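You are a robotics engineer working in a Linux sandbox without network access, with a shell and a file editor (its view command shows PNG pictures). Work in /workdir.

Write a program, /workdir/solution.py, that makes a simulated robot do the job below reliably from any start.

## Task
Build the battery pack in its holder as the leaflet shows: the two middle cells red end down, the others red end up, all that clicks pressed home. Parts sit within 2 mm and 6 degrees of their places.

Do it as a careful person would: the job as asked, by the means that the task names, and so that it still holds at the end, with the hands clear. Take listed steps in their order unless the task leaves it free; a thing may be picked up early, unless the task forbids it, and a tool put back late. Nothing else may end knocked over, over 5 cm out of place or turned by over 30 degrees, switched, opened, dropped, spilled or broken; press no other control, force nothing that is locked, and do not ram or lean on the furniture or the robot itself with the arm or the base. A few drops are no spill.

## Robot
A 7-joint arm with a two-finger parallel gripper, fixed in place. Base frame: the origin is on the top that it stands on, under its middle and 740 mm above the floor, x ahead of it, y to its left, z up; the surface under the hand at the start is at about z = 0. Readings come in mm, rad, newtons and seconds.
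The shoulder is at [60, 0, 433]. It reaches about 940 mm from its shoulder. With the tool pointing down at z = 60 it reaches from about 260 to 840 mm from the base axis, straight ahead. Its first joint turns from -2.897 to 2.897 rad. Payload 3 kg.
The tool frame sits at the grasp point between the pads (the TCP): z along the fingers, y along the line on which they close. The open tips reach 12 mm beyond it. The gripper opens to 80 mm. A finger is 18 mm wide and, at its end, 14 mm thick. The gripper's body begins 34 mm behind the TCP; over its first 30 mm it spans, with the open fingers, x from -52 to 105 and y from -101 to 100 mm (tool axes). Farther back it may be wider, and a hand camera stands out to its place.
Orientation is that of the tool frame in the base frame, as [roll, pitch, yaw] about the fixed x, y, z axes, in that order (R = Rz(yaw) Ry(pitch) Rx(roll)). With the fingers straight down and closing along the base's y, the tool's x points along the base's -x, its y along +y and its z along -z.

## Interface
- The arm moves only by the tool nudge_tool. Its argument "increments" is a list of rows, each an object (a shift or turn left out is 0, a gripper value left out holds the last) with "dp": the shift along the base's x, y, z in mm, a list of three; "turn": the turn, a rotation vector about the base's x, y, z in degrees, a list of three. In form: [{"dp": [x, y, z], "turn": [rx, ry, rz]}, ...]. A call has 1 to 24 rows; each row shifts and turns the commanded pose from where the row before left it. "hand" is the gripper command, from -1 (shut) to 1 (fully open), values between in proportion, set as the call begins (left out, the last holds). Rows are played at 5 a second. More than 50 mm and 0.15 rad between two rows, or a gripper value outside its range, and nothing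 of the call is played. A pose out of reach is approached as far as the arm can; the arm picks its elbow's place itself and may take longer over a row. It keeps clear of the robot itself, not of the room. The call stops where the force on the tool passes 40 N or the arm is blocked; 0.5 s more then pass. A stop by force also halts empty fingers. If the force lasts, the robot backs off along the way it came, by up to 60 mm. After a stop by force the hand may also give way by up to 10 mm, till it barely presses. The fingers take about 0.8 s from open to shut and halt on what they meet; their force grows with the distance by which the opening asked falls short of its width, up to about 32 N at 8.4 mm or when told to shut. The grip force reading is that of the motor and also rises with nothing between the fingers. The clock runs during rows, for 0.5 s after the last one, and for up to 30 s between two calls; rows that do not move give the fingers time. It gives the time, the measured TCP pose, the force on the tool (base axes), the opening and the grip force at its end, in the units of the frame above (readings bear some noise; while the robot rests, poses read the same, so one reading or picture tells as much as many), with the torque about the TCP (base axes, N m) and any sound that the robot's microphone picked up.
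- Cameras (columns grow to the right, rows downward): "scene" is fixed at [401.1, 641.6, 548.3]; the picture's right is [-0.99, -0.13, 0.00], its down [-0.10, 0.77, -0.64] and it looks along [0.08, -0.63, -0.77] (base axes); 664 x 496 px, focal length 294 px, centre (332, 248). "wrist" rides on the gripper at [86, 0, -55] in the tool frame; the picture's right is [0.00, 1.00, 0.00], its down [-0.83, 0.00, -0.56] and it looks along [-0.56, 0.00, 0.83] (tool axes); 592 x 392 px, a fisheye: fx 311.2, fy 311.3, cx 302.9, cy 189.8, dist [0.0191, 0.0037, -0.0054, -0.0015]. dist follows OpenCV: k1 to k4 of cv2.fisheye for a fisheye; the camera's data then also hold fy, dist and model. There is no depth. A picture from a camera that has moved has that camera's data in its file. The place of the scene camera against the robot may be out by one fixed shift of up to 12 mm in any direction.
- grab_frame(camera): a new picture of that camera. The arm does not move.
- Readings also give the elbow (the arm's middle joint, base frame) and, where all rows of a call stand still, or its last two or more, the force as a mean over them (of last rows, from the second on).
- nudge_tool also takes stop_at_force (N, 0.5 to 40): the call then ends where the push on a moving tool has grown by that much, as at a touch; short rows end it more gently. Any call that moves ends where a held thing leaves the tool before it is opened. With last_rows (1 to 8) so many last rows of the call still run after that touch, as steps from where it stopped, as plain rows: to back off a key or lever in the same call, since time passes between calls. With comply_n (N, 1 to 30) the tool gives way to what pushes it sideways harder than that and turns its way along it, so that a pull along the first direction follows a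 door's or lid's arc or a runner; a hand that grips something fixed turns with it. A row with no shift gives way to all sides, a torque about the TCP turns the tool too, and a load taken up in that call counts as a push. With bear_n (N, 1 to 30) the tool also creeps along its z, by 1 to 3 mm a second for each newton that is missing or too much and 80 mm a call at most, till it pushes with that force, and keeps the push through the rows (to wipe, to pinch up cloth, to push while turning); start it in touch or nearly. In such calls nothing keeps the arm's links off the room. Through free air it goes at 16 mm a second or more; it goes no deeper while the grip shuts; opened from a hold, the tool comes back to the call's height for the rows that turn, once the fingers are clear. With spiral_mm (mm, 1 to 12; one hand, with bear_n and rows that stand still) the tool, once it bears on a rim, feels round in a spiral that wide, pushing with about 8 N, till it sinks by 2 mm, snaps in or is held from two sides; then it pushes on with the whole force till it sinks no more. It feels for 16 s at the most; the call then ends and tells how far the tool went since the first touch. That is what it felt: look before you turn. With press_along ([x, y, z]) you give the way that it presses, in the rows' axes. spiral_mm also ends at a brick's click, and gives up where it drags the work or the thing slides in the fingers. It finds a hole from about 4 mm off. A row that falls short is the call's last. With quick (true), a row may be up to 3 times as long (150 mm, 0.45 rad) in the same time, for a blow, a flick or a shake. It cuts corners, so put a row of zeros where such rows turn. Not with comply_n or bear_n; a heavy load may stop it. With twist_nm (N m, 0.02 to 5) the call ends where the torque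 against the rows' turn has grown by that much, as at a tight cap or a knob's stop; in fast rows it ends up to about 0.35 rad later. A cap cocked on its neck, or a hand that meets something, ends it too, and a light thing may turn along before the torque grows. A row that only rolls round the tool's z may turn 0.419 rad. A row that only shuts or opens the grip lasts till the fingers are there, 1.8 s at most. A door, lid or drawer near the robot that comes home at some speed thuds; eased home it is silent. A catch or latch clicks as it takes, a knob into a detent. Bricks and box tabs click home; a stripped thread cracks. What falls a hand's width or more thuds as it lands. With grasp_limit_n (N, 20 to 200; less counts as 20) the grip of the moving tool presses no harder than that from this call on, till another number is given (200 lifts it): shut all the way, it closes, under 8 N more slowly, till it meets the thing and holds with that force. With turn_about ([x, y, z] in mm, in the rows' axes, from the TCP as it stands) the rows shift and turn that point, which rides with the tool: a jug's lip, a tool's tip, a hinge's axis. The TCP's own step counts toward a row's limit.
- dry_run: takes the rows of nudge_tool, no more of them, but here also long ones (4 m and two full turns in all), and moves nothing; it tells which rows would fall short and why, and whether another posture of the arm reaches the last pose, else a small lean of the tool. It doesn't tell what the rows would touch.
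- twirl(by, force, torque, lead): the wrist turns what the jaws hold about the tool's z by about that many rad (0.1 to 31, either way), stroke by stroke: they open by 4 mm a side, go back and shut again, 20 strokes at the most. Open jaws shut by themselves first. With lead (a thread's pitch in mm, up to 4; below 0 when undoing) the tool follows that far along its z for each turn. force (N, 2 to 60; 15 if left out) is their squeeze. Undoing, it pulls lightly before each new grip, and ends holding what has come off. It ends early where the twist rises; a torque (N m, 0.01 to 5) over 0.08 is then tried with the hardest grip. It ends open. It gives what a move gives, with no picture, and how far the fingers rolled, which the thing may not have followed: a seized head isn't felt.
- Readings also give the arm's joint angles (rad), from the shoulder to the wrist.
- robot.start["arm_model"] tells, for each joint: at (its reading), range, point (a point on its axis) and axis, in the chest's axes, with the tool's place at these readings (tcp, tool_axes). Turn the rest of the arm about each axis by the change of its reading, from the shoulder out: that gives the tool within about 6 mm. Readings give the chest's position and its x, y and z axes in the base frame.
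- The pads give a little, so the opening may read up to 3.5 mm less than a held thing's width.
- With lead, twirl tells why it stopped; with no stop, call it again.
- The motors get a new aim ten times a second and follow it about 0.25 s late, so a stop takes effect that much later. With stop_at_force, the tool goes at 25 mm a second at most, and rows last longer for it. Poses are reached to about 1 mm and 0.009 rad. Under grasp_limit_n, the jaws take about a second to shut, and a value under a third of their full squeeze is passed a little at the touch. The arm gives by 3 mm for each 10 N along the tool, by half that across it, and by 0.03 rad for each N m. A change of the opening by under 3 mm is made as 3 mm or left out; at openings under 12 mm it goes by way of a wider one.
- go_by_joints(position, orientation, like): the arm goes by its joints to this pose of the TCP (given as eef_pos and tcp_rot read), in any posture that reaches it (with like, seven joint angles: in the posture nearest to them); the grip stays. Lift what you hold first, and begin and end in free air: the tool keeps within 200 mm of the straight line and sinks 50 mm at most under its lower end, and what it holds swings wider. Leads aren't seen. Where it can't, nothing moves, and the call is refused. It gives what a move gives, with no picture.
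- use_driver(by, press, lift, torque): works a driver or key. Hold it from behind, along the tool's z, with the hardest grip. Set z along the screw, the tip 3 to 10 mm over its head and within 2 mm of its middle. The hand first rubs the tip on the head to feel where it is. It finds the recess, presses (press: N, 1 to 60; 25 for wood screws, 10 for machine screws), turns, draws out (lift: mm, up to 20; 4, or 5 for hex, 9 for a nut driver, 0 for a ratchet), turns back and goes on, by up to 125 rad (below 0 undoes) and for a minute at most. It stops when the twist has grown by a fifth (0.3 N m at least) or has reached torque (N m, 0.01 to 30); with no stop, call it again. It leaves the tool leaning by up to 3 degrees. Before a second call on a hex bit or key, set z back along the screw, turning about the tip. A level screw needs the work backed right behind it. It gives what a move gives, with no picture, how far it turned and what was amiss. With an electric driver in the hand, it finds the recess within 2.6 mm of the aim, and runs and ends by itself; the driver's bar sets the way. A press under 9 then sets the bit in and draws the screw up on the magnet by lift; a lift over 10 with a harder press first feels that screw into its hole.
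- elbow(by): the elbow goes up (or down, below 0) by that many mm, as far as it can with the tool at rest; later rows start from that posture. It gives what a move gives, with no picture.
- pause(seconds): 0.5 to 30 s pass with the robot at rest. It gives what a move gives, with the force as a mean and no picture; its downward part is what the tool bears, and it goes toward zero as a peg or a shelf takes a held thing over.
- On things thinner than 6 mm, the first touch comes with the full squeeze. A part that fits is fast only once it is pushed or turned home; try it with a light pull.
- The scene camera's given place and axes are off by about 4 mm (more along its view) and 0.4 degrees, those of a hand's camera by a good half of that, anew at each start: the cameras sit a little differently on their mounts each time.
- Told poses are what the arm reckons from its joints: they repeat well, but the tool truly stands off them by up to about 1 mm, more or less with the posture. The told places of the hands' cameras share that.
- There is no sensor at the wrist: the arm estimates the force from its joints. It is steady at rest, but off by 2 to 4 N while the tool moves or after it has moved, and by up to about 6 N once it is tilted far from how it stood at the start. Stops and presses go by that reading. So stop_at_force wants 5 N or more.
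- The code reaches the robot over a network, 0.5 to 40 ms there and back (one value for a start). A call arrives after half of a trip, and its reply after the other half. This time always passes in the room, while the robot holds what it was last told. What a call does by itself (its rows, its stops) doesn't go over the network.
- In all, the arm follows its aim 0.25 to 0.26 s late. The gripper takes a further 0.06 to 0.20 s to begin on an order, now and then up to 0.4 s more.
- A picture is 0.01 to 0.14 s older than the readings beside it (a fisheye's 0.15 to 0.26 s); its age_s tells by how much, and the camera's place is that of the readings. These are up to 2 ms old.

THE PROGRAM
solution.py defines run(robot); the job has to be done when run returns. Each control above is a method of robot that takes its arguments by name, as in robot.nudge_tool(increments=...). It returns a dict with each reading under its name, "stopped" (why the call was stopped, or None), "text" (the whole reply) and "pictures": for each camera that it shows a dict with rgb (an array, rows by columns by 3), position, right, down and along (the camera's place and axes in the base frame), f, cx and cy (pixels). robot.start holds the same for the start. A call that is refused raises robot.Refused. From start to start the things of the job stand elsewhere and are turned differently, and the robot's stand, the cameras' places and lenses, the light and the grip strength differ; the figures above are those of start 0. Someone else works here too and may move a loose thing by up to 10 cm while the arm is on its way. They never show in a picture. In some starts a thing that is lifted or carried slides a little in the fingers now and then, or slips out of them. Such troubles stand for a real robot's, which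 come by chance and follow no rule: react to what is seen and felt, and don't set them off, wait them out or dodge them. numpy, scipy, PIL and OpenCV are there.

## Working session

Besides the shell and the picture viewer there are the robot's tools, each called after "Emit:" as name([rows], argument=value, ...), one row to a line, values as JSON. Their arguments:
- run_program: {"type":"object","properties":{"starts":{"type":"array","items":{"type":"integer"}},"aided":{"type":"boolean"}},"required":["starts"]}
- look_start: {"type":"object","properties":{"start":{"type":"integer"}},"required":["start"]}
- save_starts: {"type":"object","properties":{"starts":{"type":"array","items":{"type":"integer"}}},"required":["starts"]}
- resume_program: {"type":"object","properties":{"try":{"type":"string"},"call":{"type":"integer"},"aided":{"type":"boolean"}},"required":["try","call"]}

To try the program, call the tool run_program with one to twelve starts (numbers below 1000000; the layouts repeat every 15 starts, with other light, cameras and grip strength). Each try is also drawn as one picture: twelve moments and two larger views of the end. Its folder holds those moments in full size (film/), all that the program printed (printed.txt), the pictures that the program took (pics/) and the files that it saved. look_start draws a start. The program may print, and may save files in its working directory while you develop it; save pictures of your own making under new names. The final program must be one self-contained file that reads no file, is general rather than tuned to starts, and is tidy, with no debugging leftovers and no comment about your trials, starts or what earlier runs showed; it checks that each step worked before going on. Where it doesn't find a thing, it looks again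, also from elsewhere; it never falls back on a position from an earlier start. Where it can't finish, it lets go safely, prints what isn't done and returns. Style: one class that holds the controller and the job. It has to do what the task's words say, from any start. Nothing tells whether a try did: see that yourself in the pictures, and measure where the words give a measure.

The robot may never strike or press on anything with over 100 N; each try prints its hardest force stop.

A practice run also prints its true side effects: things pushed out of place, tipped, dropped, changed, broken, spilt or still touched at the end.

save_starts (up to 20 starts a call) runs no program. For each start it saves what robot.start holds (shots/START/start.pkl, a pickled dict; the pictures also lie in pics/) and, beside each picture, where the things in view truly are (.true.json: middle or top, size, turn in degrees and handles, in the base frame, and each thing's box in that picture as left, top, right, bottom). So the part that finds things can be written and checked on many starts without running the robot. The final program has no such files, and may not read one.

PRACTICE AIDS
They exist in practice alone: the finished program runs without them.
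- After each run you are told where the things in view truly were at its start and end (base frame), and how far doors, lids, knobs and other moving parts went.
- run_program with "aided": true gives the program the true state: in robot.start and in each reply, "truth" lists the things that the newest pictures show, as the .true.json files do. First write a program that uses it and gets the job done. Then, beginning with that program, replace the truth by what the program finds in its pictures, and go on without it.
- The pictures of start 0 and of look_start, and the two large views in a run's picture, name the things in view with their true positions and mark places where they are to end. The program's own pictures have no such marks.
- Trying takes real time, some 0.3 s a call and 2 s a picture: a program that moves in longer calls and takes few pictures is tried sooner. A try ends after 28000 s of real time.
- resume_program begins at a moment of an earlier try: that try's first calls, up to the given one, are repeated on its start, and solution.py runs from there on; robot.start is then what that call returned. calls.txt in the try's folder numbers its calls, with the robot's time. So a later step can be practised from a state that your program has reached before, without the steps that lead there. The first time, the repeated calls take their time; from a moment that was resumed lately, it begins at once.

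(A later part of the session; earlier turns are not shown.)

```bash
cd /workdir && sed -n 420,860p solution.py
```

```text
def model_edges(shape, T, view, others):
    """The edges of a shape that show in a view, with the colours expected on their two sides."""
    eye = apply(inv(T), view.T[:3, 3])
    points = [shape.rims]
    for i, (x, y, w, h, r, z0, z1) in enumerate(shape.size):
        heights = np.arange(z0 + shape.step / 2, z1, shape.step)
        if z1 - z0 > 2:
            corners = np.array([x, y]) + grid([-1, 1], [-1, 1]) * [w / 2 - r, h / 2 - r]
            back = eye[:2] - corners
            towards, spread = np.arctan2(back[:, 1], back[:, 0]), np.arccos(np.minimum(r / norm(back, axis=1), 1))
            for sign in (-1, 1):
                n = np.c_[np.cos(towards + sign * spread), np.sin(towards + sign * spread)]
                k = (n * (corners - [x, y])).sum(1).argmax()
                points.append([[*(corners[k] + r * n[k]), z, 0, 0, 1, i] for z in heights])
    local = np.vstack([p for p in points if len(p)])
    where, along = apply(T, local[:, :3]), local[:, 3:6] @ T[:3, :3].T
    pixel = project(view, where)
    tangent = project(view, where + .5 * along) - pixel
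    reach = norm(where - view.T[:3, 3], axis=1)
    keep = lookup(view.clear, pixel) & (norm(tangent, axis=1) > 40 / reach)
    local, where, pixel, tangent, reach = (a[keep] for a in (local, where, pixel, unit(tangent), reach))
    normal = tangent[:, ::-1] * [1, -1]
    offset = normal * np.clip(.35 * view.f[0] / reach, .3, 1)[:, None]
    rays = rays_of(view, np.vstack([pixel - offset, pixel + offset]))
    depth, slab, facet = (a.reshape(2, -1) for a in cast(shape, T, view.T[:3, 3], rays))
    colour = np.where(np.isfinite(depth), shape.colour[slab], -1)
    slack = np.where(local[:, 5] > 0, 3 / (norm(np.cross(rays[:len(local)], T[:3, 2]), axis=1) + .05), 2.2)
    keep = (abs(depth - reach).min(0) < slack) & (depth.min(0) > reach - slack)
    for other, at in others + [view.hand]:
        behind, slab, _ = (a.reshape(2, -1) for a in cast(other, at, view.T[:3, 3], rays))
        keep &= behind.min(0) > reach - 3
        colour = np.where(behind < depth, other.colour[slab], colour)
    far = np.minimum(depth, 1e4)
    crease = (abs(far[0] - far[1]) > 4) | ((FACETS[facet[0]] * FACETS[facet[1]]).sum(1) < .5)
    plain = colour[0] == colour[1]
    keep &= ~plain | crease
    return SimpleNamespace(local=local[keep], where=where[keep], pixel=pixel[keep], normal=normal[keep],
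                           colour=colour[:, keep], plain=plain[keep])


def find_edges(shape, T, view, others, span):
    """Model edges with the picture's edge strength up to span pixels to either side of each."""
    e = model_edges(shape, T, view, others)
    if len(e.pixel) < 8:
        return None
    offsets = np.arange(-span - 2, span + 2.1, .5)
    line = e.pixel[:, None] + offsets[:, None] * e.normal[:, None]
    aside = (e.normal[:, ::-1] * [1, -1])[:, None]
    profile = sum(cv2.remap(view.rgb, (line + k * aside).astype("f"), None, cv2.INTER_CUBIC,
                            borderMode=cv2.BORDER_REPLICATE) for k in (-1, 0, 1)) / 3
    slope = profile[:, 5:-3] + profile[:, 6:-2] - profile[:, 3:-5] - profile[:, 2:-6]
    slope /= 2 * np.sqrt(profile[:, 4:-4].max(2, keepdims=True).clip(0) / 128 + .1)
    e.offsets, e.slope = offsets[4:-4], norm(slope - .4 * slope.mean(2, keepdims=True), axis=2)
    e.strength = e.slope / (e.slope + 14)
    tint = lookup(view.tint, line)
    first, second = (LIKENESS[tint, c[:, None]] for c in e.colour)
    change = (first[:, :-8] - first[:, 8:] + second[:, 8:] - second[:, :-8]) / (e.colour >= 0).sum(0)[:, None]
    e.strength *= np.where(e.plain[:, None], 1, np.clip(.55 + change, .15, 1))
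    peak = np.zeros(e.slope.shape, bool)
    peak[:, 1:-1] = (e.slope[:, 1:-1] >= e.slope[:, :-2]) & (e.slope[:, 1:-1] > e.slope[:, 2:])
    e.strength *= peak & lookup(view.clear, line[:, 4:-4])
    before, after = np.roll(e.slope, 1, 1), np.roll(e.slope, -1, 1)
    e.place = e.offsets + .25 * np.clip((after - before) / (2 * e.slope - before - after + 1e-6), -1, 1)
    e.gain = np.stack([((project(view, e.where + .1 * a) - e.pixel) * e.normal).sum(1) * 10 for a in (X, Y, Z)], 1)
    return e


def match_edges(e, expected, spread):
    """For each model edge, the offset of the likeliest picture edge and the weight to give it."""
    liking = e.strength * np.exp(-.5 * ((e.place - expected[:, None]) / spread) ** 2)
    rows, best = np.arange(len(liking)), liking.argmax(1)
    return e.place[rows, best], liking[rows, best] * e.strength[rows, best] * np.where(e.plain, .2, 1)


def search_edges(terms, weight, wanted, span):
    """The step that lays most model edges on picture edges, by a shrinking random search within the prior."""
    rng, spread, best = np.random.default_rng(0), np.linalg.cholesky(inv(weight)), np.array([wanted, 0 * wanted])
    for shrink in np.geomspace(1.3, .1, 6):
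        steps = np.vstack([best, best[np.arange(600) % len(best)] + rng.normal(size=(600, len(wanted))) @ spread.T * shrink])
        score = -.5 * ((steps - wanted) @ weight * (steps - wanted)).sum(1)
        for e, J in terms:
            soft = grey_dilation(e.strength, structure=-np.linspace(-.8, .8, 2 * int(2 + span * shrink / 3) + 1)[None] ** 2)
            columns = np.clip((steps @ J.T + span) * 2 + .5, 0, 4 * span).astype(int)
            score += soft[np.arange(len(J)), columns] @ np.where(e.plain, .4, 1) * min(1, 200 / len(J))
        best = steps[np.argsort(-score)[:int(4 + 20 * shrink)]]
    return best[0]


def solve_edges(terms, weight, wanted, span):
    """Least squares over (edges, Jacobian) terms and a prior, while the matches are narrowed down."""
    x = search_edges(terms, weight, wanted, span) if span > 6 else np.zeros(len(weight))
    for spread in np.geomspace(np.clip(span / 2, 1, 3), np.clip(span / 6, .7, 1.5), 5):
        H, b = weight, weight @ wanted
        for e, J in terms:
            offset, w = match_edges(e, J @ x, spread)
            w = w * 2 / spread ** 2 * min(1, 150 / len(w))
            H, b = H + J.T @ (J * w[:, None]), b + J.T @ (w * offset)
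        x = np.linalg.solve(H, b)
    return x


def fit(shape, T, views, others, prior, sigma, spans=(6, 4, 3), axes=np.eye(3), pivot=None):
    """The pose near T whose edges best match the views, given a prior pose and its spreads along and about axes."""
    scaled = np.kron(np.eye(2), axes) / np.r_[sigma[:3], np.radians(sigma[3:])]
    pivot = shape.middle if pivot is None else pivot
    for span in spans:
        about = apply(T, pivot)
        edges = [find_edges(shape, T, view, others, span) for view in views]
        terms = [(e, np.hstack([e.gain, np.cross(e.where - about, e.gain)])) for e in edges if e]
        wanted = np.r_[apply(prior, pivot) - about, rotvec(prior[:3, :3] @ T[:3, :3].T)]
        T = nudged(T, solve_edges(terms, scaled @ scaled.T, wanted, span), about)
    return T


def edge_support(shape, T, views, others):
    """The share of a shape's expected edges that the views show."""
    found, expected = 0, 3
    for e in filter(None, (find_edges(shape, T, view, others, 2) for view in views)):
        weight = np.where(e.plain, .2, 1)
        found += weight @ np.minimum(e.strength * np.exp(-.5 * e.place ** 2) / .5, 1).max(1)
        expected += weight.sum()
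    return found / expected


def backdrop(view, others):
    """The depth and colour that the known things give each block of 3 x 3 pixels."""
    pixels = grid(np.arange(1, view.rgb.shape[0] + 1, 3), np.arange(1, view.rgb.shape[1] + 1, 3))[:, ::-1]
    depth, colour = np.full(len(pixels), 1e4), np.full(len(pixels), -1)
    for shape, T in others + [view.hand]:
        key = id(shape), T.tobytes(), view.T.tobytes()
        if key not in view.layers:
            if view.layers.get("for") is not view.T:
                view.layers = {"for": view.T, "rays": rays_of(view, pixels)}
            reach, slab, _ = cast(shape, T, view.T[:3, 3], view.layers["rays"])
            hit = np.flatnonzero(np.isfinite(reach))
            view.layers[key] = hit, reach[hit], shape.colour[slab[hit]]
        hit, reach, paint = view.layers[key]
        nearer = reach < depth[hit]
        depth[hit[nearer]], colour[hit[nearer]] = reach[nearer], paint[nearer]
    rows = len(range(1, view.rgb.shape[0] + 1, 3))
    depth, colour = (a.reshape(rows, -1).repeat(3, 0).repeat(3, 1)[:view.rgb.shape[0], :view.rgb.shape[1]]
                     for a in (depth.astype("f"), colour))
    return SimpleNamespace(view=view, depth=np.where(view.clear, cv2.erode(depth, np.ones((3, 3))), 0), colour=colour,
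                           explained=cv2.dilate(LIKENESS[view.tint, colour], np.ones((3, 3))))


def template(shape, direction):
    """Sample points of a shape seen from a direction: a group for each colour and one just outside it."""
    if direction not in shape.templates:
        way, halo, n = unit(np.array(direction, float)), 3 + .08 * shape.radius, 64
        across = unit(np.cross(way, [.6, .8, .01]))
        eye, ticks = shape.middle + 400 * way, np.linspace(-1, 1, n) * (shape.radius + halo)
        rays = unit(shape.middle + grid(ticks, ticks) @ [across, np.cross(way, across)] - eye)
        depth, slab, _ = cast(shape, np.eye(4), eye, rays)
        gap, nearest = distance_transform_edt(np.isinf(depth).reshape(n, n), ticks[1] - ticks[0], return_indices=True)
        gap, nearest = gap.ravel(), (nearest[0] * n + nearest[1]).ravel()
        points, colour = eye + rays * depth[nearest, None], shape.colour[slab[nearest]]
        groups = [np.flatnonzero((gap == 0) & (colour == c)) for c in np.unique(shape.colour)]
        weight = np.sqrt([len(g) * (len(g) > 3) for g in groups]) + 1e-6
        groups.append(np.flatnonzero((gap > .3 * halo) & (gap < halo)))
        picks = np.array([g[(np.arange(40) * .618 % 1 * len(g)).astype(int)] if len(g) else np.zeros(40, int)
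                          for g in groups])
        shape.templates[direction] = (np.nan_to_num(points[picks]).astype("f"), colour[picks],
                                      np.r_[.6 * weight / weight.sum(), .4])
    return shape.templates[direction]


def agreement(shape, R, middles, backdrops):
    """For many poses of a shape (turns R, middles), how well its colours match the views, from 0 to 1."""
    total, count = np.zeros(len(R)), np.full(len(R), 1e-3)
    for back in backdrops:
        view = back.view
        to_eye = view.T[:3, 3] - middles
        rows = np.flatnonzero((abs(project(view, middles) - view.c) < view.c + 15).all(1))
        if not len(rows):
            continue
        directions, which = np.unique(np.rint(3 * unit(np.einsum("hij,hi->hj", R[rows], to_eye[rows]))).astype(int),
                                      axis=0, return_inverse=True)
        points, colour, weight = (np.array(a)[which] for a in zip(*(template(shape, tuple(d)) for d in directions)))
        points = ((points - shape.middle.astype("f")) @ R[rows, None].transpose(0, 1, 3, 2).astype("f")
                  + middles[rows, None, None].astype("f"))
        pixel = project(view, points)
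        at = lookup(np.arange(view.tint.size, dtype=np.int32).reshape(view.tint.shape), pixel)
        seen = (back.depth.take(at) > norm(points - view.T[:3, 3].astype("f"), axis=-1) - 8).astype("f")
        like = LIKENESS[view.tint.take(at), colour]
        taken = back.colour.take(at) == colour
        like[:, -1] = 1 - like[:, -1]
        seen[:, -1] *= ~taken[:, -1]
        like[:, :-1] *= 1 - .4 * taken[:, :-1]
        share = ((like * seen).sum(2) + .5) / (seen.sum(2) + 1)
        shown = (np.average(seen.mean(2)[:, :-1], 1, weight[:, :-1])) ** 2
        closeness, weight = (300 / norm(to_eye[rows], axis=1)) ** 2, weight * (seen.mean(2) + .1) ** .5
        total[rows] += closeness * shown * np.exp((weight * np.log(share)).sum(1) / weight.sum(1))
        count[rows] += closeness * (shown + .03)
    return total / count


def anneal(shape, T, backdrops, spread, rng):
    """The best colour match that a shrinking random search finds around T, and its score."""
    R, middles = T[None, :3, :3], apply(T, shape.middle)[None]
    for shrink in np.geomspace(1, .15, 7):
        parent = np.arange(160) % len(R)
        step = rng.normal(size=(160, 6)) * spread * shrink * (np.arange(160) >= len(R))[:, None]
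        R, middles = Rotation.from_rotvec(np.radians(step[:, 3:])).as_matrix() @ R[parent], middles[parent] + step[:, :3]
        score = agreement(shape, R, middles, backdrops)
        best = np.argsort(-score)[:10]
        R, middles = R[best], middles[best]
    return pose(R[0], middles[0] - R[0] @ shape.middle), score.max()


def candidates(shape, rests, places, backdrops, count):
    """The likeliest distinct poses of a shape that lies, in one of its rests, at or just over one of the places."""
    marked = np.zeros(len(places))
    middles = places + Z * (4 - bottom(shape, pose(rests[0], -rests[0] @ shape.middle)))
    for back in backdrops:
        own = LIKENESS[:, np.unique(shape.colour)].max(1) * (1 - LIKENESS[:, 0])
        size = int(shape.radius * .5) + 3
        density = cv2.blur(own[back.view.tint] * (1 - back.explained) * back.view.clear, (size, size))
        marked += lookup(density * back.view.clear, project(back.view, middles)) > .17
    yaws = np.arange(0, 360, 24)
    turns = np.array([turn(Z, yaw) @ R for R in rests for yaw in (yaws[:1] if is_round(shape, R) else yaws)])
    heights = -(np.einsum("hj,pj->hp", turns[:, 2], shape.skin - shape.middle)).min(1)
    place, which, lift = grid(np.flatnonzero(marked >= min(2, len(backdrops))), range(len(turns)), (0, 12)).astype(int).T
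    R, middles = turns[which], places[place] + np.outer(heights[which] + lift, Z)
    score = np.concatenate([agreement(shape, R[i:i + 3000], middles[i:i + 3000], backdrops)
                            for i in range(0, len(R), 3000)] + [[]])
    found = []
    while len(found) < count and score.max(initial=0) > .3:
        k = score.argmax()
        found.append(pose(R[k], middles[k] - R[k] @ shape.middle))
        score[norm(middles - middles[k], axis=1) < max(.9 * np.sort(shape.high - shape.low)[1], 14)] = 0
    return found


def find_leaflet(holder, views):
    """The pose behind the holder in which the leaflet's lower edges best part it from the green of the bench."""
    poses = np.array([holder @ pose(turn(Z, yaw) @ turn(X, -29), (x, y, 2 - holder[2, 3]))
                      for x, y, yaw in grid(range(-240, 241, 8), range(150, 331, 6), range(-20, 21, 2))])
    score = 0
    for side in SIDES:
        points = np.vstack([grid([-210 - 8 * side, 210 + 8 * side], [0], range(10, 130, 12)),
                            grid(range(-190, 191, 20), [0], [-8 * side])])
        points = (points @ poses[:, :3, :3].transpose(0, 2, 1) + poses[:, None, :3, 3]).astype("f")
        score += side * sum(lookup(LIKENESS[view.tint, 0] * view.clear, project(view, points)).mean(1) for view in views)
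    return poses[score.argmax()]


def calibrate(shape, T, views):
    """The camera's true place on the hand, and the pose of a thing that stands on the bench, from many views of it."""
    T, mount = shifted(level(shape, T), -Z * T[2, 3]), np.eye(4)
    alone = [fit(shape, T, [view], [], T, [6, 6, 2, .2, .2, 1.5], (20, 8, 3)) for view in views]
    slack = np.array([(T - P)[:3, 3] for P in alone])
    for span in (4, 4, 3, 3):
        terms = []
        for j, view in enumerate(views):
            view.T = shifted(view.told @ mount, slack[j])
            e = find_edges(shape, T, view, [], span)
            if e:
                J = np.zeros((len(e.gain), 12 + slack.size))
                J[:, :6] = -np.hstack([e.gain @ view.T[:3, :3], np.cross(e.where - view.T[:3, 3], e.gain) @ view.T[:3, :3]])
                J[:, 6:12] = np.hstack([e.gain, np.cross(e.where - T[:3, 3], e.gain)])
                J[:, 12 + 3 * j:15 + 3 * j] = -e.gain
                terms.append((e, J))
        sigma = np.r_[[2.5] * 3, [.004] * 3, 10, 10, 1, .002, .002, 1, [.5] * slack.size]
        wanted = np.r_[-mount[:3, 3], -rotvec(mount[:3, :3]), 0, 0, -T[2, 3], np.cross(T[:3, 2], Z), -slack.ravel()]
        x = solve_edges(terms, np.diag(sigma ** -2), wanted, span)
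        mount = mount @ pose(Rotation.from_rotvec(x[3:6]).as_matrix(), x[:3])
        T, slack = nudged(T, x[6:12], T[:3, 3]), slack + x[12:].reshape(-1, 3)
    for view in views:
        view.T = view.told @ mount
    return mount, T


def quality(shape, T, backdrops, others):
    """How well both the colours and the edges bear a pose out, from 0 to 1."""
    colours = agreement(shape, T[None, :3, :3], apply(T, shape.middle)[None], backdrops)[0]
    return colours * edge_support(shape, T, [back.view for back in backdrops], others)


def facing(mark, T, view):
    """How squarely a view faces a mark."""
    return unit(apply(inv(T), view.T[:3, 3]) - mark.rows.mean((0, 1))) @ mark.faces


def contrast(mark, T, views):
    """How strongly the views show a pattern at the place of a mark; below 0 where they show a plain face."""
    total = 0
    for view in views:
        profile = np.log(np.median(lookup(view.rgb, project(view, apply(T, mark.rows))).mean(2), 1) + 5)
        total += (np.sqrt(np.mean((profile[2:] - profile[:-2]) ** 2)) - .075) * (facing(mark, T, view) > .3)
    return total


def nearest_views(backdrops, point, count):
    """Those that show a point best."""
    def cost(back):
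        reach = norm(point - back.view.T[:3, 3])
        pixel = project(back.view, point)
        return reach + .3 * norm(pixel - back.view.c) + 1e4 * (lookup(back.depth, pixel) < reach - 40)
    return [back for back in sorted(backdrops, key=cost)[:count] if cost(back) < 1e4]


def refine(shape, guesses, backdrops, others, rng, rests=None, leaning=False):
    """Fits a shape around rough poses, each also turned by quarters: (quality, pose), the best first."""
    def judged(T, near, tilt):
        T = fit(shape, T, [back.view for back in near], others, T, [5, 5, 5, tilt + .1, tilt + .1, 10], (5, 3))
        doubt = .003 * tilt + .06 * max(overlap(shape, T, others) - 4, 0)
        return quality(shape, T, near, others) - doubt, T, near, tilt

    rough, results, reach = [], [], 2 + shape.radius / 10
    for T in guesses:
        near, flat = nearest_views(backdrops, apply(T, shape.middle), 3), level(shape, T)
        for start, tilt in [(flat, 0), (T, 12)][:1 + leaning]:
            if len(guesses) == 1:
                results.append(judged(start, near, tilt))
            for P in variants(shape, start, [flat] + (rests or [])):
                spread = [reach, reach, 4, tilt, tilt, 0 if is_round(shape, P) else 12]
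                rough.append((*anneal(shape, P, near, spread, rng), near, tilt))
    rough.sort(key=lambda r: -r[1])
    results += [judged(T, near, tilt) for T, score, near, tilt in rough[:20 if rests else 12] if score > .75 * rough[0][1]]
    results += [judged(shifted(T, -Z * bottom(shape, T)), near, tilt)
                for _, T, near, tilt in results if not tilt and not -3 < bottom(shape, T) < 5]
    if results and shape.radius > 35:   # rows of bores also match one pitch further on
        _, T, near, tilt = max(results, key=lambda result: result[0])
        results += [judged(T @ pose(p=X * PITCH * side), near, tilt) for side in SIDES]
    return sorted((result[:2] for result in results), key=lambda result: -result[0])


# ---------------------------------------------------------------- kinematics

def make_arm(start):
    model, chest = start["arm_model"], pose(np.transpose(start["chest axes"]), start["chest position"])
    axes = unit(np.array(model["axis"]) @ chest[:3, :3].T)
    home = chest @ pose(Rotation.from_matrix(np.transpose(model["tool_axes"])).as_matrix(), model["tcp"])
    low, high = np.transpose(model["range"]) + [[.06], [-.05]]
    low[3] = .52
    return SimpleNamespace(at=np.array(model["at"]), low=low, high=high, points=apply(chest, model["point"]),
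                           axes=axes, cross=np.cross(np.eye(3), axes[:, None]), home=home)


def forward(arm, q):
    """For rows of joint angles: the tool's poses, and a point on each joint's axis and its direction."""
    T, points, axes = np.tile(np.eye(4), (len(q), 1, 1)), [], []
    for point, axis, K, a in zip(arm.points, arm.axes, arm.cross, (q - arm.at).T[:, :, None, None]):
        points.append(T[:, :3, :3] @ point + T[:, :3, 3])
        axes.append(T[:, :3, :3] @ axis)
        T[:, :3, :3] = T[:, :3, :3] @ (np.eye(3) + np.sin(a) * K + (1 - np.cos(a)) * (K @ K))
        T[:, :3, 3] = points[-1] - T[:, :3, :3] @ point
    return T @ arm.home, np.stack(points, 1), np.stack(axes, 1)


def inverse(arm, poses, seed=None):
    """Joint angles for poses of the tool, with the elbow up, and whether they reach them."""
    middle = (arm.low[6] + arm.high[6]) / 2
    if seed is None:
        q = np.tile([0, .5, 0, 2, 0, .7, 0], (len(poses), 1))
        q[:, 0] = np.arctan2(poses[:, 1, 3], poses[:, 0, 3] - arm.points[0, 0])
        q[:, 6] = q[:, 0] - np.arctan2(-poses[:, 0, 1], poses[:, 1, 1])
    else:
        q = np.broadcast_to(seed, (len(poses), 7))
    ease, endless, rounds = np.array([1, 1, .35, 1, 1, 1, 1]), np.array([0] * 6 + [99]), 40 if seed is None else 14
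    for k in range(rounds):
        T, points, axes = forward(arm, q)
        error = np.hstack([(poses - T)[:, :3, 3] / 300, np.cross(T[:, :3, :3], poses[:, :3, :3], axis=1).sum(2) / 2])
        J = np.concatenate([np.cross(axes, T[:, None, :3, 3] - points) / 300, axes], 2).transpose(0, 2, 1) * ease
        wish = -q * [0, 0, .5, 0, .05, 0, 0] * (k < rounds - 14)
        rest = np.linalg.solve(J @ J.transpose(0, 2, 1) + 1e-3 * np.eye(6), error[..., None] - J @ wish[..., None])
        step = ((J.transpose(0, 2, 1) @ rest)[..., 0] + wish) * ease
        q = np.clip(q + step / np.maximum(1, abs(step).max(1, keepdims=True) / .3), arm.low - endless, arm.high + endless)
    if seed is None:
        q[:, 6] = (q[:, 6] - middle + np.pi) % (2 * np.pi) - np.pi + middle
    reached = (norm(error, axis=1) < .003) & ((T * poses)[:, :3, :3].sum((1, 2)) > 2)
    spare = np.minimum(q - arm.low, arm.high - q).min(1)
    return np.clip(q, arm.low, arm.high), reached & (spare > (.04 if seed is None else -1e-6))


def tool_turn(heading, tilt=0):
    """The fingers down and the camera looking along a heading; a tilt swings the fingers that way."""
    return turn(Z, heading) @ turn(Y, -tilt) @ np.diag([-1., 1, -1])


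def pinches(name, T, floor):
    """The ways to pinch a part from above: tool poses in the part's frame, with their width and merit."""
    shape, found = SHAPES[name], []
    for x, y, w, h, r, z0, z1 in [s[1:] for s in HANDLES.get(name, [])] or shape.size[:1]:
        centre, half, curved = np.array([x, y, (z0 + z1) / 2]), np.array([w, h, z1 - z0]) / 2, h == 2 * r
        for axis in FACETS[:24] if curved else FACETS[[0, 6, 12, 18, 24, 25]]:
            width = w if curved else 2 * half @ abs(axis)
            if width > 76 or abs(T[2, :3] @ axis) > .47 or (name == "fuse" and axis[2]):
                continue
            first = X if axis[2] else Z
            second = np.cross(axis, first)
            extent = half @ abs(first), 1.5 if curved else half @ abs(second) - .5 * r
            face = grid(*[(np.arange(n) + .5) / n * 2 - 1 for n in np.clip(np.int32(extent) * 4, 4, 40)]) * extent
            patch = 4 * np.prod(extent) / len(face) * (3 if curved else 1)
            for swing in np.arange(0, 360, 7.5):
                c, s = np.cos(np.radians(swing)), np.sin(np.radians(swing))
                along, across = c * first + s * second, c * second - s * first
                if T[2, :3] @ along > -.48:
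                    continue
                u, v = face @ [-s, c], face @ [c, s]
                offsets = np.unique(np.round(np.linspace(-1, 1, 9) * u.max() / 3)) * 3
                under, up = abs(u - offsets[:, None]) < 8.7, T[2, :3]
                depth = np.where(under, v, 99).min(1)[:, None] + [3, 4, 5.5, 7, 9, 11, 13, 16, 20, 25] - 12.6
                tips = (apply(T, centre)[2] + offsets * (up @ across) + 12.3 * (up @ along) - 9 * abs(up @ across)
                        - (width / 2 + 20) * abs(up @ axis))
                depth = np.c_[depth, (tips - floor - 1.2) / -(up @ along)]
                firm = under * np.clip((10 - abs(u - offsets[:, None])) / 4, .5, 1)
                area = patch * (firm[:, None] * (abs(v - depth[..., None] - 2) < 10.2)).sum(2)
                i, j = np.nonzero((area > 3) & (depth <= depth[:, -1:]))
                G = np.tile(pose(np.c_[across, axis, along]), (len(i), 1, 1))
                G[:, :3, 3] = centre + np.outer(offsets[i], across) + np.outer(depth[i, j], along)
                lever = abs((G[:, :3, 3] - shape.middle) @ across)
                merit = .6 * np.log(np.minimum(area[i, j], 200)) - lever / 50 - abs(offsets[i]) / 60 - .5 * (width > 70)
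                found.append((G, np.full(len(i), width), np.full(len(i), swing), merit - T[2, :3] @ along - 3 * abs(T[2, :3] @ axis)))
    return [np.concatenate(column) for column in zip(*found)]


def corner_pinches(name, T, floor):
    """The like for pinches from any side, at whatever sticks out. The part may turn as the fingers close."""
    shape, flat, found = SHAPES[name], level(SHAPES[name], T), []
    points = apply(flat, (make_shape(HANDLES[name][-1:]) if name in HANDLES else shape).skin)
    for heading, tilt, depth in grid(range(0, 360, 15), np.arange(-30, 53, 7.5), (3.4, 6, 10)):
        R = tool_turn(heading, tilt)
        local = points @ turn(Z, heading)
        tip = turn(Z, heading) @ (local.min(0) + local.max(0)) / 2
        tip[2] = max(points[:, 2].max() - depth, floor + 1.2) + 9 * abs(R[2, 0])
        width = np.ptp(local[:, 1])
        if width < 70:
            found.append((inv(flat) @ pose(R, tip - 12.3 * R[:, 2]), width, -tilt, depth / 10 - width / 8 + R[2, 2] ** 2))
    return [np.array(column) for column in zip(*found)] or pinches(name, T, floor)


# ---------------------------------------------------------------- the controller and the job

class PackBuilder:
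    """Finds the parts with the wrist camera and builds the pack from them, checking each step."""

    def __init__(self, robot):
        self.robot, self.arm, self.rng = robot, make_arm(robot.start), np.random.default_rng(0)
```

```bash
cd /workdir && sed -n 860,1250p solution.py
```

```text
        self.robot, self.arm, self.rng = robot, make_arm(robot.start), np.random.default_rng(0)
        self.mount, self.gains, self.held, self.bench, self.failures = np.eye(4), np.ones(3), None, 0., 0
        self.clicked = False   # whether the part of the present step was heard to go home
        self.things = [SimpleNamespace(name=name, shape=SHAPES[name], T=None, last=None, sure=True,
                                       loose=name not in FURNITURE) for name in SEARCH_ORDER]
        self.holder, self.leaflet = self.named("holder")[0], self.named("leaflet")[0]
        self.named("plinth")[0].T = np.eye(4)
        self.read(robot.start)
        self.aim = self.tcp

    def named(self, name):
        return [thing for thing in self.things if thing.name == name]

    def known(self, *without):
        return [t for t in self.things if t.T is not None and not any(t is other for other in without)]

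    def loose(self, *without):
        return [thing for thing in self.known(*without) if thing.loose]

    def scenery(self, *without):
        return [(thing.shape, thing.T) for thing in self.known(*without)]

    # ------------------------------------------------------------ moving

    def read(self, reply):
        self.reply, self.q, self.opening = reply, np.array(reply["joint angles"]), reply["gripper_width"]
        self.tcp = pose(Rotation.from_euler("xyz", reply["tcp_rot"]).as_matrix(), reply["eef_pos"])
        self.force, heard = np.array(reply["ft_force"]), str(reply.get("heard"))
        if "snap" in heard or "pop" in heard:
            self.clicked = heard.rfind("snap") > heard.rfind("pop")
        if self.held:
            self.held.T = self.tcp @ self.held.in_hand

    def call(self, control, **arguments):
        """Works a control of the robot; tells why it stopped early, if it did."""
        self.read(getattr(self.robot, control)(**arguments))
        thing, stopped = self.held, self.reply["stopped"]
        if thing and (self.opening < .3 * thing.width or "left the tool" in (stopped or "")):
            self.held, self.aim = None, self.tcp
            self.forget(thing)
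            raise RuntimeError(f"the {thing.name} slipped out of the fingers")
        return stopped

    def slide(self, T, speed=150, **options):
        """Goes to a pose in a straight line; tells whether nothing stopped it."""
        shift, spin = T[:3, 3] - self.aim[:3, 3], np.degrees(rotvec(T[:3, :3] @ self.aim[:3, :3].T))
        count = int(max(norm(shift) / (speed / 5), norm(spin) / 6)) + 1
        rows = [{"dp": (shift / count).tolist(), "turn": (spin / count).tolist()}] * count
        stopped = any(self.call("nudge_tool", increments=rows[i:i + 24], **options) for i in range(0, count, 24))
        way = unit(shift)
        self.aim = shifted(T, way * (way @ (self.tcp[:3, 3] - T[:3, 3]))) if stopped else T
        return not stopped

    def grip(self, opening):
        """Sets the fingers' opening; tells whether nothing stopped them."""
        stopped = self.call("nudge_tool", increments=[{"dp": [0, 0, 0]}] * 3, hand=min(opening, 80) / 40 - 1)
        if "force" in (stopped or ""):
            self.aim = self.tcp
        return not stopped

    def hand(self):
        return hand_shape(round(self.opening), round(self.opening))

    def obstacles(self, around, *without, reach=330):
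        """Surface points of the known things near a place."""
        points = np.vstack([apply(T, shape.skin) for shape, T in self.scenery(self.held, *without)])
        return points[norm(points[:, :2] - around[:2], axis=1) < reach]

    def reach(self, poses, seed=None):
        """Joint angles for poses, and whether the arm gets there clear of the leaflet and the wall."""
        q, good = inverse(self.arm, poses, seed)
        return q, good & self.arm_clear(q)

    def arm_clear(self, q, margin=10):
        """Whether the arm keeps off the wall, the leaflet, the plinth and what stands on the bench."""
        if self.holder.T is None:
            return np.ones(len(q), bool)
        tool, joints, _ = forward(self.arm, q)
        elbow, wrist, tip = joints[:, 3], joints[:, 5], tool[:, :3, 3]
        balls = np.stack([elbow, (elbow + wrist) / 2, (elbow + 3 * wrist) / 4, wrist, tip - 200 * tool[:, :3, 2], tip], 1)
        near = apply(inv(self.holder.T), balls)
        good = (near[..., 1] < WALL - 100 - margin).all(1)
        good &= (near[:, :5, 2] > np.where(norm(near[:, :5, :2], axis=2) < 120, 180, 115) + margin).all(1)
        for thing in self.leaflet, self.named("plinth")[0]:
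            if thing.T is not None:
                good &= (distance(thing.shape, apply(inv(thing.T), balls[:, 2:5])) > 70 + margin).all(1)
        return good

    def room(self, poses, most, floor=0):
        """How near the hand and what it holds come to the bench or to other things, at each pose."""
        points = self.obstacles(poses[len(poses) // 2, :3, 3], reach=2000)
        bodies = [(self.hand(), poses)] + ([(self.held.shape, poses @ self.held.in_hand)] if self.held else [])
        points = points[points[:, 2] > min(bottom(shape, at).min() for shape, at in bodies) - most]
        return np.min([np.minimum(clearance(shape, at, points, most), bottom(shape, at) - floor) for shape, at in bodies], 0)

    def travel(self, T, detour=True):
        """Goes to a pose in free air by the joints, rising and keeping off the plinth as far as is needed."""
        (goal,), _ = inverse(self.arm, T[None])
        least = 18. if self.held or norm((T - self.tcp)[:2, 3]) < 40 else 80.
        tightest = min(self.room(np.array([self.tcp, T]), 6.).min() - 1.5, 3)
        for out, height in grid([0, 60], [0, 60, 90, 120, 150, 190, 230, 280, 340, 420]):
            ends = np.array([shifted(P, Z * max(height - P[2, 3], 0) + X * out * (P[0, 3] < 330)) for P in (self.tcp, T)])
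            (up, over), _ = inverse(self.arm, ends, np.array([self.q, goal]))
            path = np.linspace(up, over, int(abs(over - up).max() / .04) + 3)
            lifts = np.vstack([np.linspace(self.q, up, 8), np.linspace(over, goal, 8)])
            if (self.arm_clear(path, 0).all() and self.room(forward(self.arm, path)[0], 18., least - 18).min() >= 18
                    and self.room(forward(self.arm, lifts)[0], 6.).min() >= tightest):
                legs = int((abs(over - up) / ([.8] * 6 + [2.4])).max()) + 1
                stops = [up, *np.linspace(up, over, legs + 1)[1:], goal]
                if all(self.swing(q) for q, before in zip(stops, [self.q] + stops) if abs(q - before).max() > .004):
                    return
        if not detour:
            raise RuntimeError("no free way was found for the arm")
        self.travel(pose(tool_turn(0), (450, 0, 400)), False)
        self.travel(T, False)

    def swing(self, q):
        """Goes to a posture; tells whether the robot agreed to."""
        T = forward(self.arm, q[None])[0][0]
        try:
            stopped = self.call("go_by_joints", position=T[:3, 3].tolist(), like=q.tolist(),
                                orientation=Rotation.from_matrix(T[:3, :3]).as_euler("xyz").tolist())
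        except self.robot.Refused:
            return angle(T, self.aim) < 20 and self.slide(T, 25, stop_at_force=10)
        self.aim = self.tcp if stopped else T
        if stopped:
            raise RuntimeError(f"the arm was stopped on its way: {stopped}")
        return True

    # ------------------------------------------------------------ looking

    def look(self):
        self.call("pause", seconds=.5)
        picture = self.robot.grab_frame(camera="wrist")["pictures"]["wrist"]
        return make_view(picture, self.mount, self.gains, (self.hand(), self.tcp))

    def look_at(self, point, distance, heading=None, tilt=-10, unlike=None, side=None):
        """A picture of a point from about this distance, heading and tilt, from unlike another view, or from a side."""
        radial = np.degrees(np.arctan2(point[1], point[0] - 60))
        turns, tilts, ranges = grid(np.arange(-150, 181, 30), np.arange(-58, 39, 12), [1, 1.25, 1.6]).T
        R = np.array([tool_turn(radial + a, b) for a, b in zip(turns, tilts)])
        eyes = point - R @ SIGHT * distance * ranges[:, None]
        poses, ways = np.array([pose(r, eye - r @ CAMERA) for r, eye in zip(R, eyes)]), unit(eyes - point)
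        q, good = self.reach(poses)
        good &= self.room(poses, 30.) >= 30
        cost = abs(tilts - tilt) / 20 + 4 * ranges + abs(q - self.q).sum(1) / 3 + 100 * ~good
        for shape, T in self.scenery():
            if shape.radius > 30 and overlap(SHAPES["cap"], pose(p=point), [(shape, T)]) < 1:
                cost += 6 * (cast(shape, T, point, ways)[0] < distance)
        if heading is not None:
            cost += abs(turns - heading) / 10
        if unlike:
            cost += 15 * np.maximum(ways @ unit(unlike.T[:3, 3] - point) - .75, 0)
        if side is not None:
            cost += 20 * np.maximum(.65 - ways @ side, 0)
        if cost.min() < 100:
            self.travel(poses[cost.argmin()])
        return self.look()

    def look_twice(self, point, distance=185, tilt=-10, side=None):
        first = self.look_at(point, distance, tilt=tilt, side=side)
        return [first, self.look_at(point, distance, tilt=tilt, unlike=first)]

    def forget(self, thing):
        if thing.T is not None:
            thing.T, thing.last, thing.sure = None, apply(thing.T, thing.shape.middle), False

    def find(self, name, views, around=None):
        """Searches views for the missing things of a name; one that got lost may lie any way up."""
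        shape = SHAPES[name]
        for _ in range(3):
            missing, others = [thing for thing in self.named(name) if thing.T is None], self.scenery()
            if not missing:
                return
            before, usual = len(missing), all(thing.sure for thing in missing)
            backdrops, groups, results = [backdrop(view, others) for view in views], 6 if name == "holder" else 1, []
            for rests in filter(None, (RESTS[name][:1], [] if usual else RESTS[name][1:])):
                guesses = candidates(shape, rests, self.places(shape, around), backdrops, groups * (2 * before + 1))
                for k in range(groups):
                    results += refine(shape, guesses[k::groups], backdrops, others, self.rng, None, name in LEANING or not usual)
            filled = [(FILLED_SLEEVE, thing.T) for thing in self.loose() if thing.name == "sleeve"]
            for score, T in sorted(results, key=lambda result: -result[0]):
                if missing and score > LEAST.get(name, .4) and overlap(shape, T, self.scenery() + filled) < 8:
                    missing.pop().T = T
            if len(missing) == before:
                return

    def places(self, shape, around=None):
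        """A grid of the places, on the bench and on the pack, where a shape may lie."""
        gap = np.clip(np.sort(shape.high - shape.low)[1] / 3.5, 5, 18)
        if self.holder.T is None:
            places = grid(np.arange(0, 850, gap), np.arange(-800, 800, gap), [0])
            return places[abs(norm(places, axis=1) - 550) < 270]
        places = apply(self.holder.T, grid(np.arange(-600, 600, gap), np.arange(-240, 330, gap), [0]))
        for thing in self.known():
            if thing.name in ("plinth", "leaflet", "bin"):
                places = places[distance(thing.shape, apply(inv(thing.T), places + 80 * Z)) > 0]
        pack = np.vstack([apply(t.T, t.shape.skin) for t in self.known() if not t.loose and t.shape.radius < 80])
        tops = places[norm(places - self.holder.T[:3, 3], axis=1) < 50]
        tops[:, 2] = [pack[norm(pack[:, :2] - top[:2], axis=1) < 8, 2].max(initial=0) for top in tops]
        places = np.vstack([places, tops[tops[:, 2] > 14]])
        return places if around is None else places[norm((places - around)[:, :2], axis=1) < 190]

    def find_holder(self):
        """Finds the holder and the leaflet behind it, and calibrates the camera on the holder."""
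        self.slide(shifted(self.tcp, Z * max(400 - self.tcp[2, 3], 0)))
        views = []
        for headings, tilt in ((60, 0, -60), -8), ((-90, -30, 30, 90), -20):
            if self.holder.T is None:
                for heading in headings:
                    self.travel(pose(tool_turn(heading, tilt), (430, 0, 430)))
                    views.append(self.look())
                self.balance(views)
                self.find("holder", views)
        if self.holder.T is None:
            raise RuntimeError("the holder was not found")
        middle = self.holder.T[:3, 3]
        views.append(self.look_at(apply(self.holder.T, (0, 120, 0)), 480, tilt=-34))
        self.leaflet.T, self.named("bin")[0].T = find_leaflet(self.holder.T, views), self.holder.T
        for heading, tilt, distance in (90, 2, 230), (90, -34, 240), (0, -34, 240), (0, 2, 230), (-90, -34, 240), (-90, 2, 230):
            views.append(self.look_at(middle, distance, heading, tilt))
        self.mount, self.holder.T = calibrate(self.holder.shape, self.holder.T, views)
        self.bench = self.holder.T[2, 3]
        self.balance(views)
        self.leaflet.T = find_leaflet(self.holder.T, views)

    def balance(self, views):
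        """Takes the colour cast out of these and all later views, by the holder's white or else by what is brightest."""
        if self.holder.T is None:
            pixels = np.vstack([view.rgb.reshape(-1, 3) for view in views])
            whites, usual = pixels[pixels.min(1) >= np.percentile(pixels.min(1), 98)], [.983, 1, .984]
        else:
            spots = apply(self.holder.T, grid([-57, -50, 50, 57], range(-25, 26, 5), [10]))
            whites, usual = np.vstack([lookup(view.rgb, project(view, spots)) for view in views]), [.963, 1, 1.033]
        gains = np.clip(usual / np.median((whites + 1) / (whites[:, 1:2] + 1), 0), .8, 1.25)
        self.gains = self.gains * gains
        for view in views:
            recolour(view, gains)

    def survey(self, close=False):
        """Searches pictures of the whole bench for all that is missing or no longer where it was."""
        xs, ys = (range(-400, 401, 200), (-150, 10, 170)) if close else (range(-375, 376, 250), (-95, 115))
        spots = [(x, y, 0) for k, x in enumerate(xs) for y in ys[::SIDES[k % 2]]]
        spots = apply(self.holder.T, spots + self.rng.uniform(-30, 30, (len(spots), 3)) * [close, close, 0])
        views = [self.look_at(spot, 330 if close else 400, tilt=-28) for spot in spots]
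        for thing in self.loose():
            others = self.scenery(thing)
            near = nearest_views([backdrop(view, others) for view in views], apply(thing.T, thing.shape.middle), 3)
            if quality(thing.shape, thing.T, near, others) < .6 * LEAST.get(thing.name, .4):
                self.forget(thing)
        for name in dict.fromkeys(SEARCH_ORDER):
            self.find(name, views)

    def search(self, thing):
        """Looks for a thing round where it was last, then all over the bench."""
        self.forget(thing)
        thing.sure = False
        if thing.last is not None:
            self.find(thing.name, self.look_twice(thing.last * [1, 1, 0], 330, -28), thing.last)
        for close in False, True:
            if thing.T is None:
                self.survey(close)
        if thing.T is None:
            raise RuntimeError(f"the {thing.name} was not found")

    def identify(self, thing, views):
        """Fits a thing anew to close views, in each way that it may lie; tells whether they bear it out."""
        shape, others, rests = thing.shape, self.scenery(thing), None if thing.sure else RESTS[thing.name]
        results = refine(shape, [thing.T], [backdrop(view, others) for view in views], others, self.rng, rests, True)
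        if not results or results[0][0] < LEAST.get(thing.name, .4):
            return False
        T, mark = results[0][1], MARKS.get(thing.name)
        if mark:
            twin = T @ nudged(np.eye(4), np.r_[0, 0, 0, np.pi * mark.axis], shape.middle)
            T = max(T, twin, key=lambda P: contrast(mark, P, views))
        thing.T = self.levelled(thing, T, views)
        return True

    def locate(self, thing):
        """Measures a loose thing's pose from close by, from two sides and from that of its mark."""
        mark = MARKS.get(thing.name)
        for _ in range(3):
            if thing.T is not None:
                middle, on_edge = apply(thing.T, thing.shape.middle), thing.name in ONE_SIDED and abs(thing.T[2, 2]) < .5
                views = self.look_twice(middle, side=thing.T[:3, 2] if on_edge else None)
                while self.identify(thing, views):
                    side = thing.T[:3, :3] @ mark.faces if mark else -Z
                    if side[2] < -.7 or len(views) > 4 or any(facing(mark, thing.T, view) > .4 for view in views):
                        thing.sure = not mark
                        return
                    views.append(self.look_at(middle, 185, side=side))
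            self.search(thing)
        raise RuntimeError(f"the {thing.name} could not be made out")

    def levelled(self, thing, T, views):
        """A pose fitted anew as lying flat, if it nearly does."""
        shape, flat = thing.shape, level(thing.shape, T)
        if angle(flat, T) > 3.5:
            return T
        above = bottom(shape, flat) - self.bench
        prior, spread = (shifted(flat, -Z * above), .08) if above < 2.5 else (flat, 2)
        return fit(shape, flat, views, self.scenery(thing), prior, [3, 3, spread, .1, .1, 5], (3, 2))

    # ------------------------------------------------------------ planning

    def hand_room(self, poses, widths, gaps, points):
        """How near fingers that close on these widths, and the padded hand, come to the bench or the points."""
        room = np.zeros(len(poses))
        for width, gap in {*zip(widths, gaps)}:
            hand, these = hand_shape(round(width) + 3, min(round(width + 2 * gap), 80), 4), (widths == width) & (gaps == gap)
            room[these] = np.minimum(clearance(hand, poses[these], points, 6.), 2 * (bottom(hand, poses[these]) - self.bench))
        return room

    def usable(self, thing, G, widths, merit, ignore=(), judge=None):
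        """Those of the best pinches that the hand can take where the thing lies: (row, gap, worth), best first."""
        points, own = self.obstacles(thing.T[:3, 3], thing, *ignore), apply(thing.T, thing.shape.skin)
        merit = merit + self.failures * .2 * np.sin(G[:, :3, :3].reshape(-1, 9) @ self.rng.normal(0, 2, 9))
        order = np.argsort(-merit)
        order = order[bottom(hand_shape(0, 0, 4), thing.T @ G[order]) > self.bench + 1]
        for chunk in np.array_split(order, len(order) // 400 + 1):
            poses = thing.T @ G[chunk]
            q, good = self.reach(poses)
            chunk, poses, q = chunk[good], poses[good], q[good]
            good = self.reach(poses @ pose(p=-Z * BACK))[1]
            good[good] = self.hand_room(poses[good], widths[chunk[good]], np.full(good.sum(), 4), own) > .8
            rows, poses, q = (np.repeat(a[good], 2, 0) for a in (chunk, poses, q))
            gaps = np.resize([6., 2.5], len(rows))
            room = self.hand_room(poses, widths[rows], gaps, points)
            for back in BACK / 2, BACK:
                good = room > .7
                room[good] = np.minimum(room[good], self.hand_room(poses[good] @ pose(p=-Z * back), widths[rows[good]],
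                                                                  gaps[good], points))
            limit = np.minimum(q - self.arm.low, self.arm.high - q).min(1, initial=.3) - np.maximum(abs(q[:, 4]) - 1.2, 0) / 2
            worth = merit[rows] + .25 * np.log(np.maximum(room, .01)) + gaps / 20 + limit - abs(q - self.q).sum(1) / 30
            worth[room <= .7] = -np.inf
            if judge and np.isfinite(worth).any():
                worth[np.isfinite(worth)] += judge(rows[np.isfinite(worth)])
            best = [(rows[k], gaps[k], worth[k]) for k in np.argsort(-worth) if np.isfinite(worth[k])]
            if best:
                return best
        return []

    def plan_insertion(self, thing, task, ignore=()):
        """A grasp with which the thing can go straight to its seat, if there is one."""
        G, widths, _, merit = pinches(thing.name, thing.T, self.bench)
        seats = np.array([self.holder.T @ task.seat @ pose(turn(Z, yaw)) for yaw in task.yaws])
        tilts = np.degrees(np.arccos(np.clip(-G[:, :3, 2] @ task.seat[2, :3], -1, 1)))
        keep = (tilts < task.tilt + 1) & (G[:, :3, :3] @ SIGHT @ task.seat[2, :3] < -.5)
        if task.tilt < 45:
            keep &= norm(G[:, :2] @ [0, 0, 8, 1], axis=1) < (26 if thing.name == "board" else 4)
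        G, widths, merit, chosen = G[keep], widths[keep], (merit - tilts / 40)[keep], {}
        points = self.obstacles(seats[0, :3, 3], thing, *ignore)

        def judge(rows):
            unique, back = np.unique(rows, return_inverse=True)
            poses = (seats @ G[unique, None]).reshape(-1, 4, 4)
            poses[:, 2, 3] += task.early
            q, good = self.reach(poses)
            good[good] = self.reach(shifted(poses[good], Z * (task.entry + 25)))[1]
            room = np.zeros(len(poses))
            room[good] = self.hand_room(poses[good], widths[unique].repeat(len(seats))[good], np.full(good.sum(), 3.5), points)
            worth = np.where(room > .9, .25 * np.log(np.clip(room, .01, 3)) - abs(q[:, 6] - .5) / 20, -np.inf)
            worth = worth.reshape(len(unique), -1)
            chosen.update(zip(unique, worth.argmax(1)))
            return worth.max(1)[back]

        for row, gap, _ in self.usable(thing, G, widths, merit, ignore, judge)[:1]:
            return SimpleNamespace(G=G[row], width=widths[row], gap=gap, place=seats[chosen[row]], square=True)

    def handlings(self, thing, upward, turning, ignore=(), ways=pinches):
        """Usable grasps, each with the way that the thing then lies when it is put down at the origin.

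        They leave it lying as it does or, with turning, turn it a quarter towards upward (+1 or -1).
        The hand has no room to turn a small part all the way: that tips the last 15 degrees when it is let go."""
        G, widths, swings, merit = (np.repeat(a, 2, 0) for a in ways(thing.name, thing.T, self.bench))
        tilts = -swings % 90 - np.resize([0, 90], len(G))
        tilts -= 15 * np.sign(tilts) * (turning and thing.shape.radius < 20)
        tools = np.array([pose(tool_turn(0, tilt)) for tilt in np.arange(-90, 90, 7.5)])[np.int32(tilts / 7.5 + 12)]
        lying = tools @ inv(G)
        tools[:, :3, 3] = -(lying @ np.r_[thing.shape.middle, 1])[:, :3] * [1, 1, 0]
        tools[:, 2, 3] = self.bench - bottom(thing.shape, lying)
        stable = (abs(lying[:, 2, :3] @ np.array([R[2] for R in RESTS[thing.name]]).T) > .95).any(1)
        drop = np.maximum(self.bench + 1.1 - bottom(hand_shape(0, 0, 4), tools), 0)
        good = (stable | is_round(thing.shape)) & (abs(tilts) < 55) & (drop < (.1 if thing.name == "cell" else 6))
        gain = np.round(lying[:, 2, 2] - np.round(thing.T[2, 2])) * upward * (thing.name != "fuse")
        rows = np.flatnonzero(good & (gain > 0 if turning else (gain == 0) & (lying[:, 2, :3] @ thing.T[2, :3] > .6)))
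        merit, plans = merit - abs(tilts) / 150 - drop / 10, {}
        for row, gap, _ in self.usable(thing, G[rows], widths[rows], merit[rows], ignore):
            k = rows[row]
            plans.setdefault((tilts[k], widths[k]), SimpleNamespace(
                G=G[k], width=widths[k], gap=gap, place=tools[k] @ inv(G[k]), drop=drop[k], square=ways is pinches))
```

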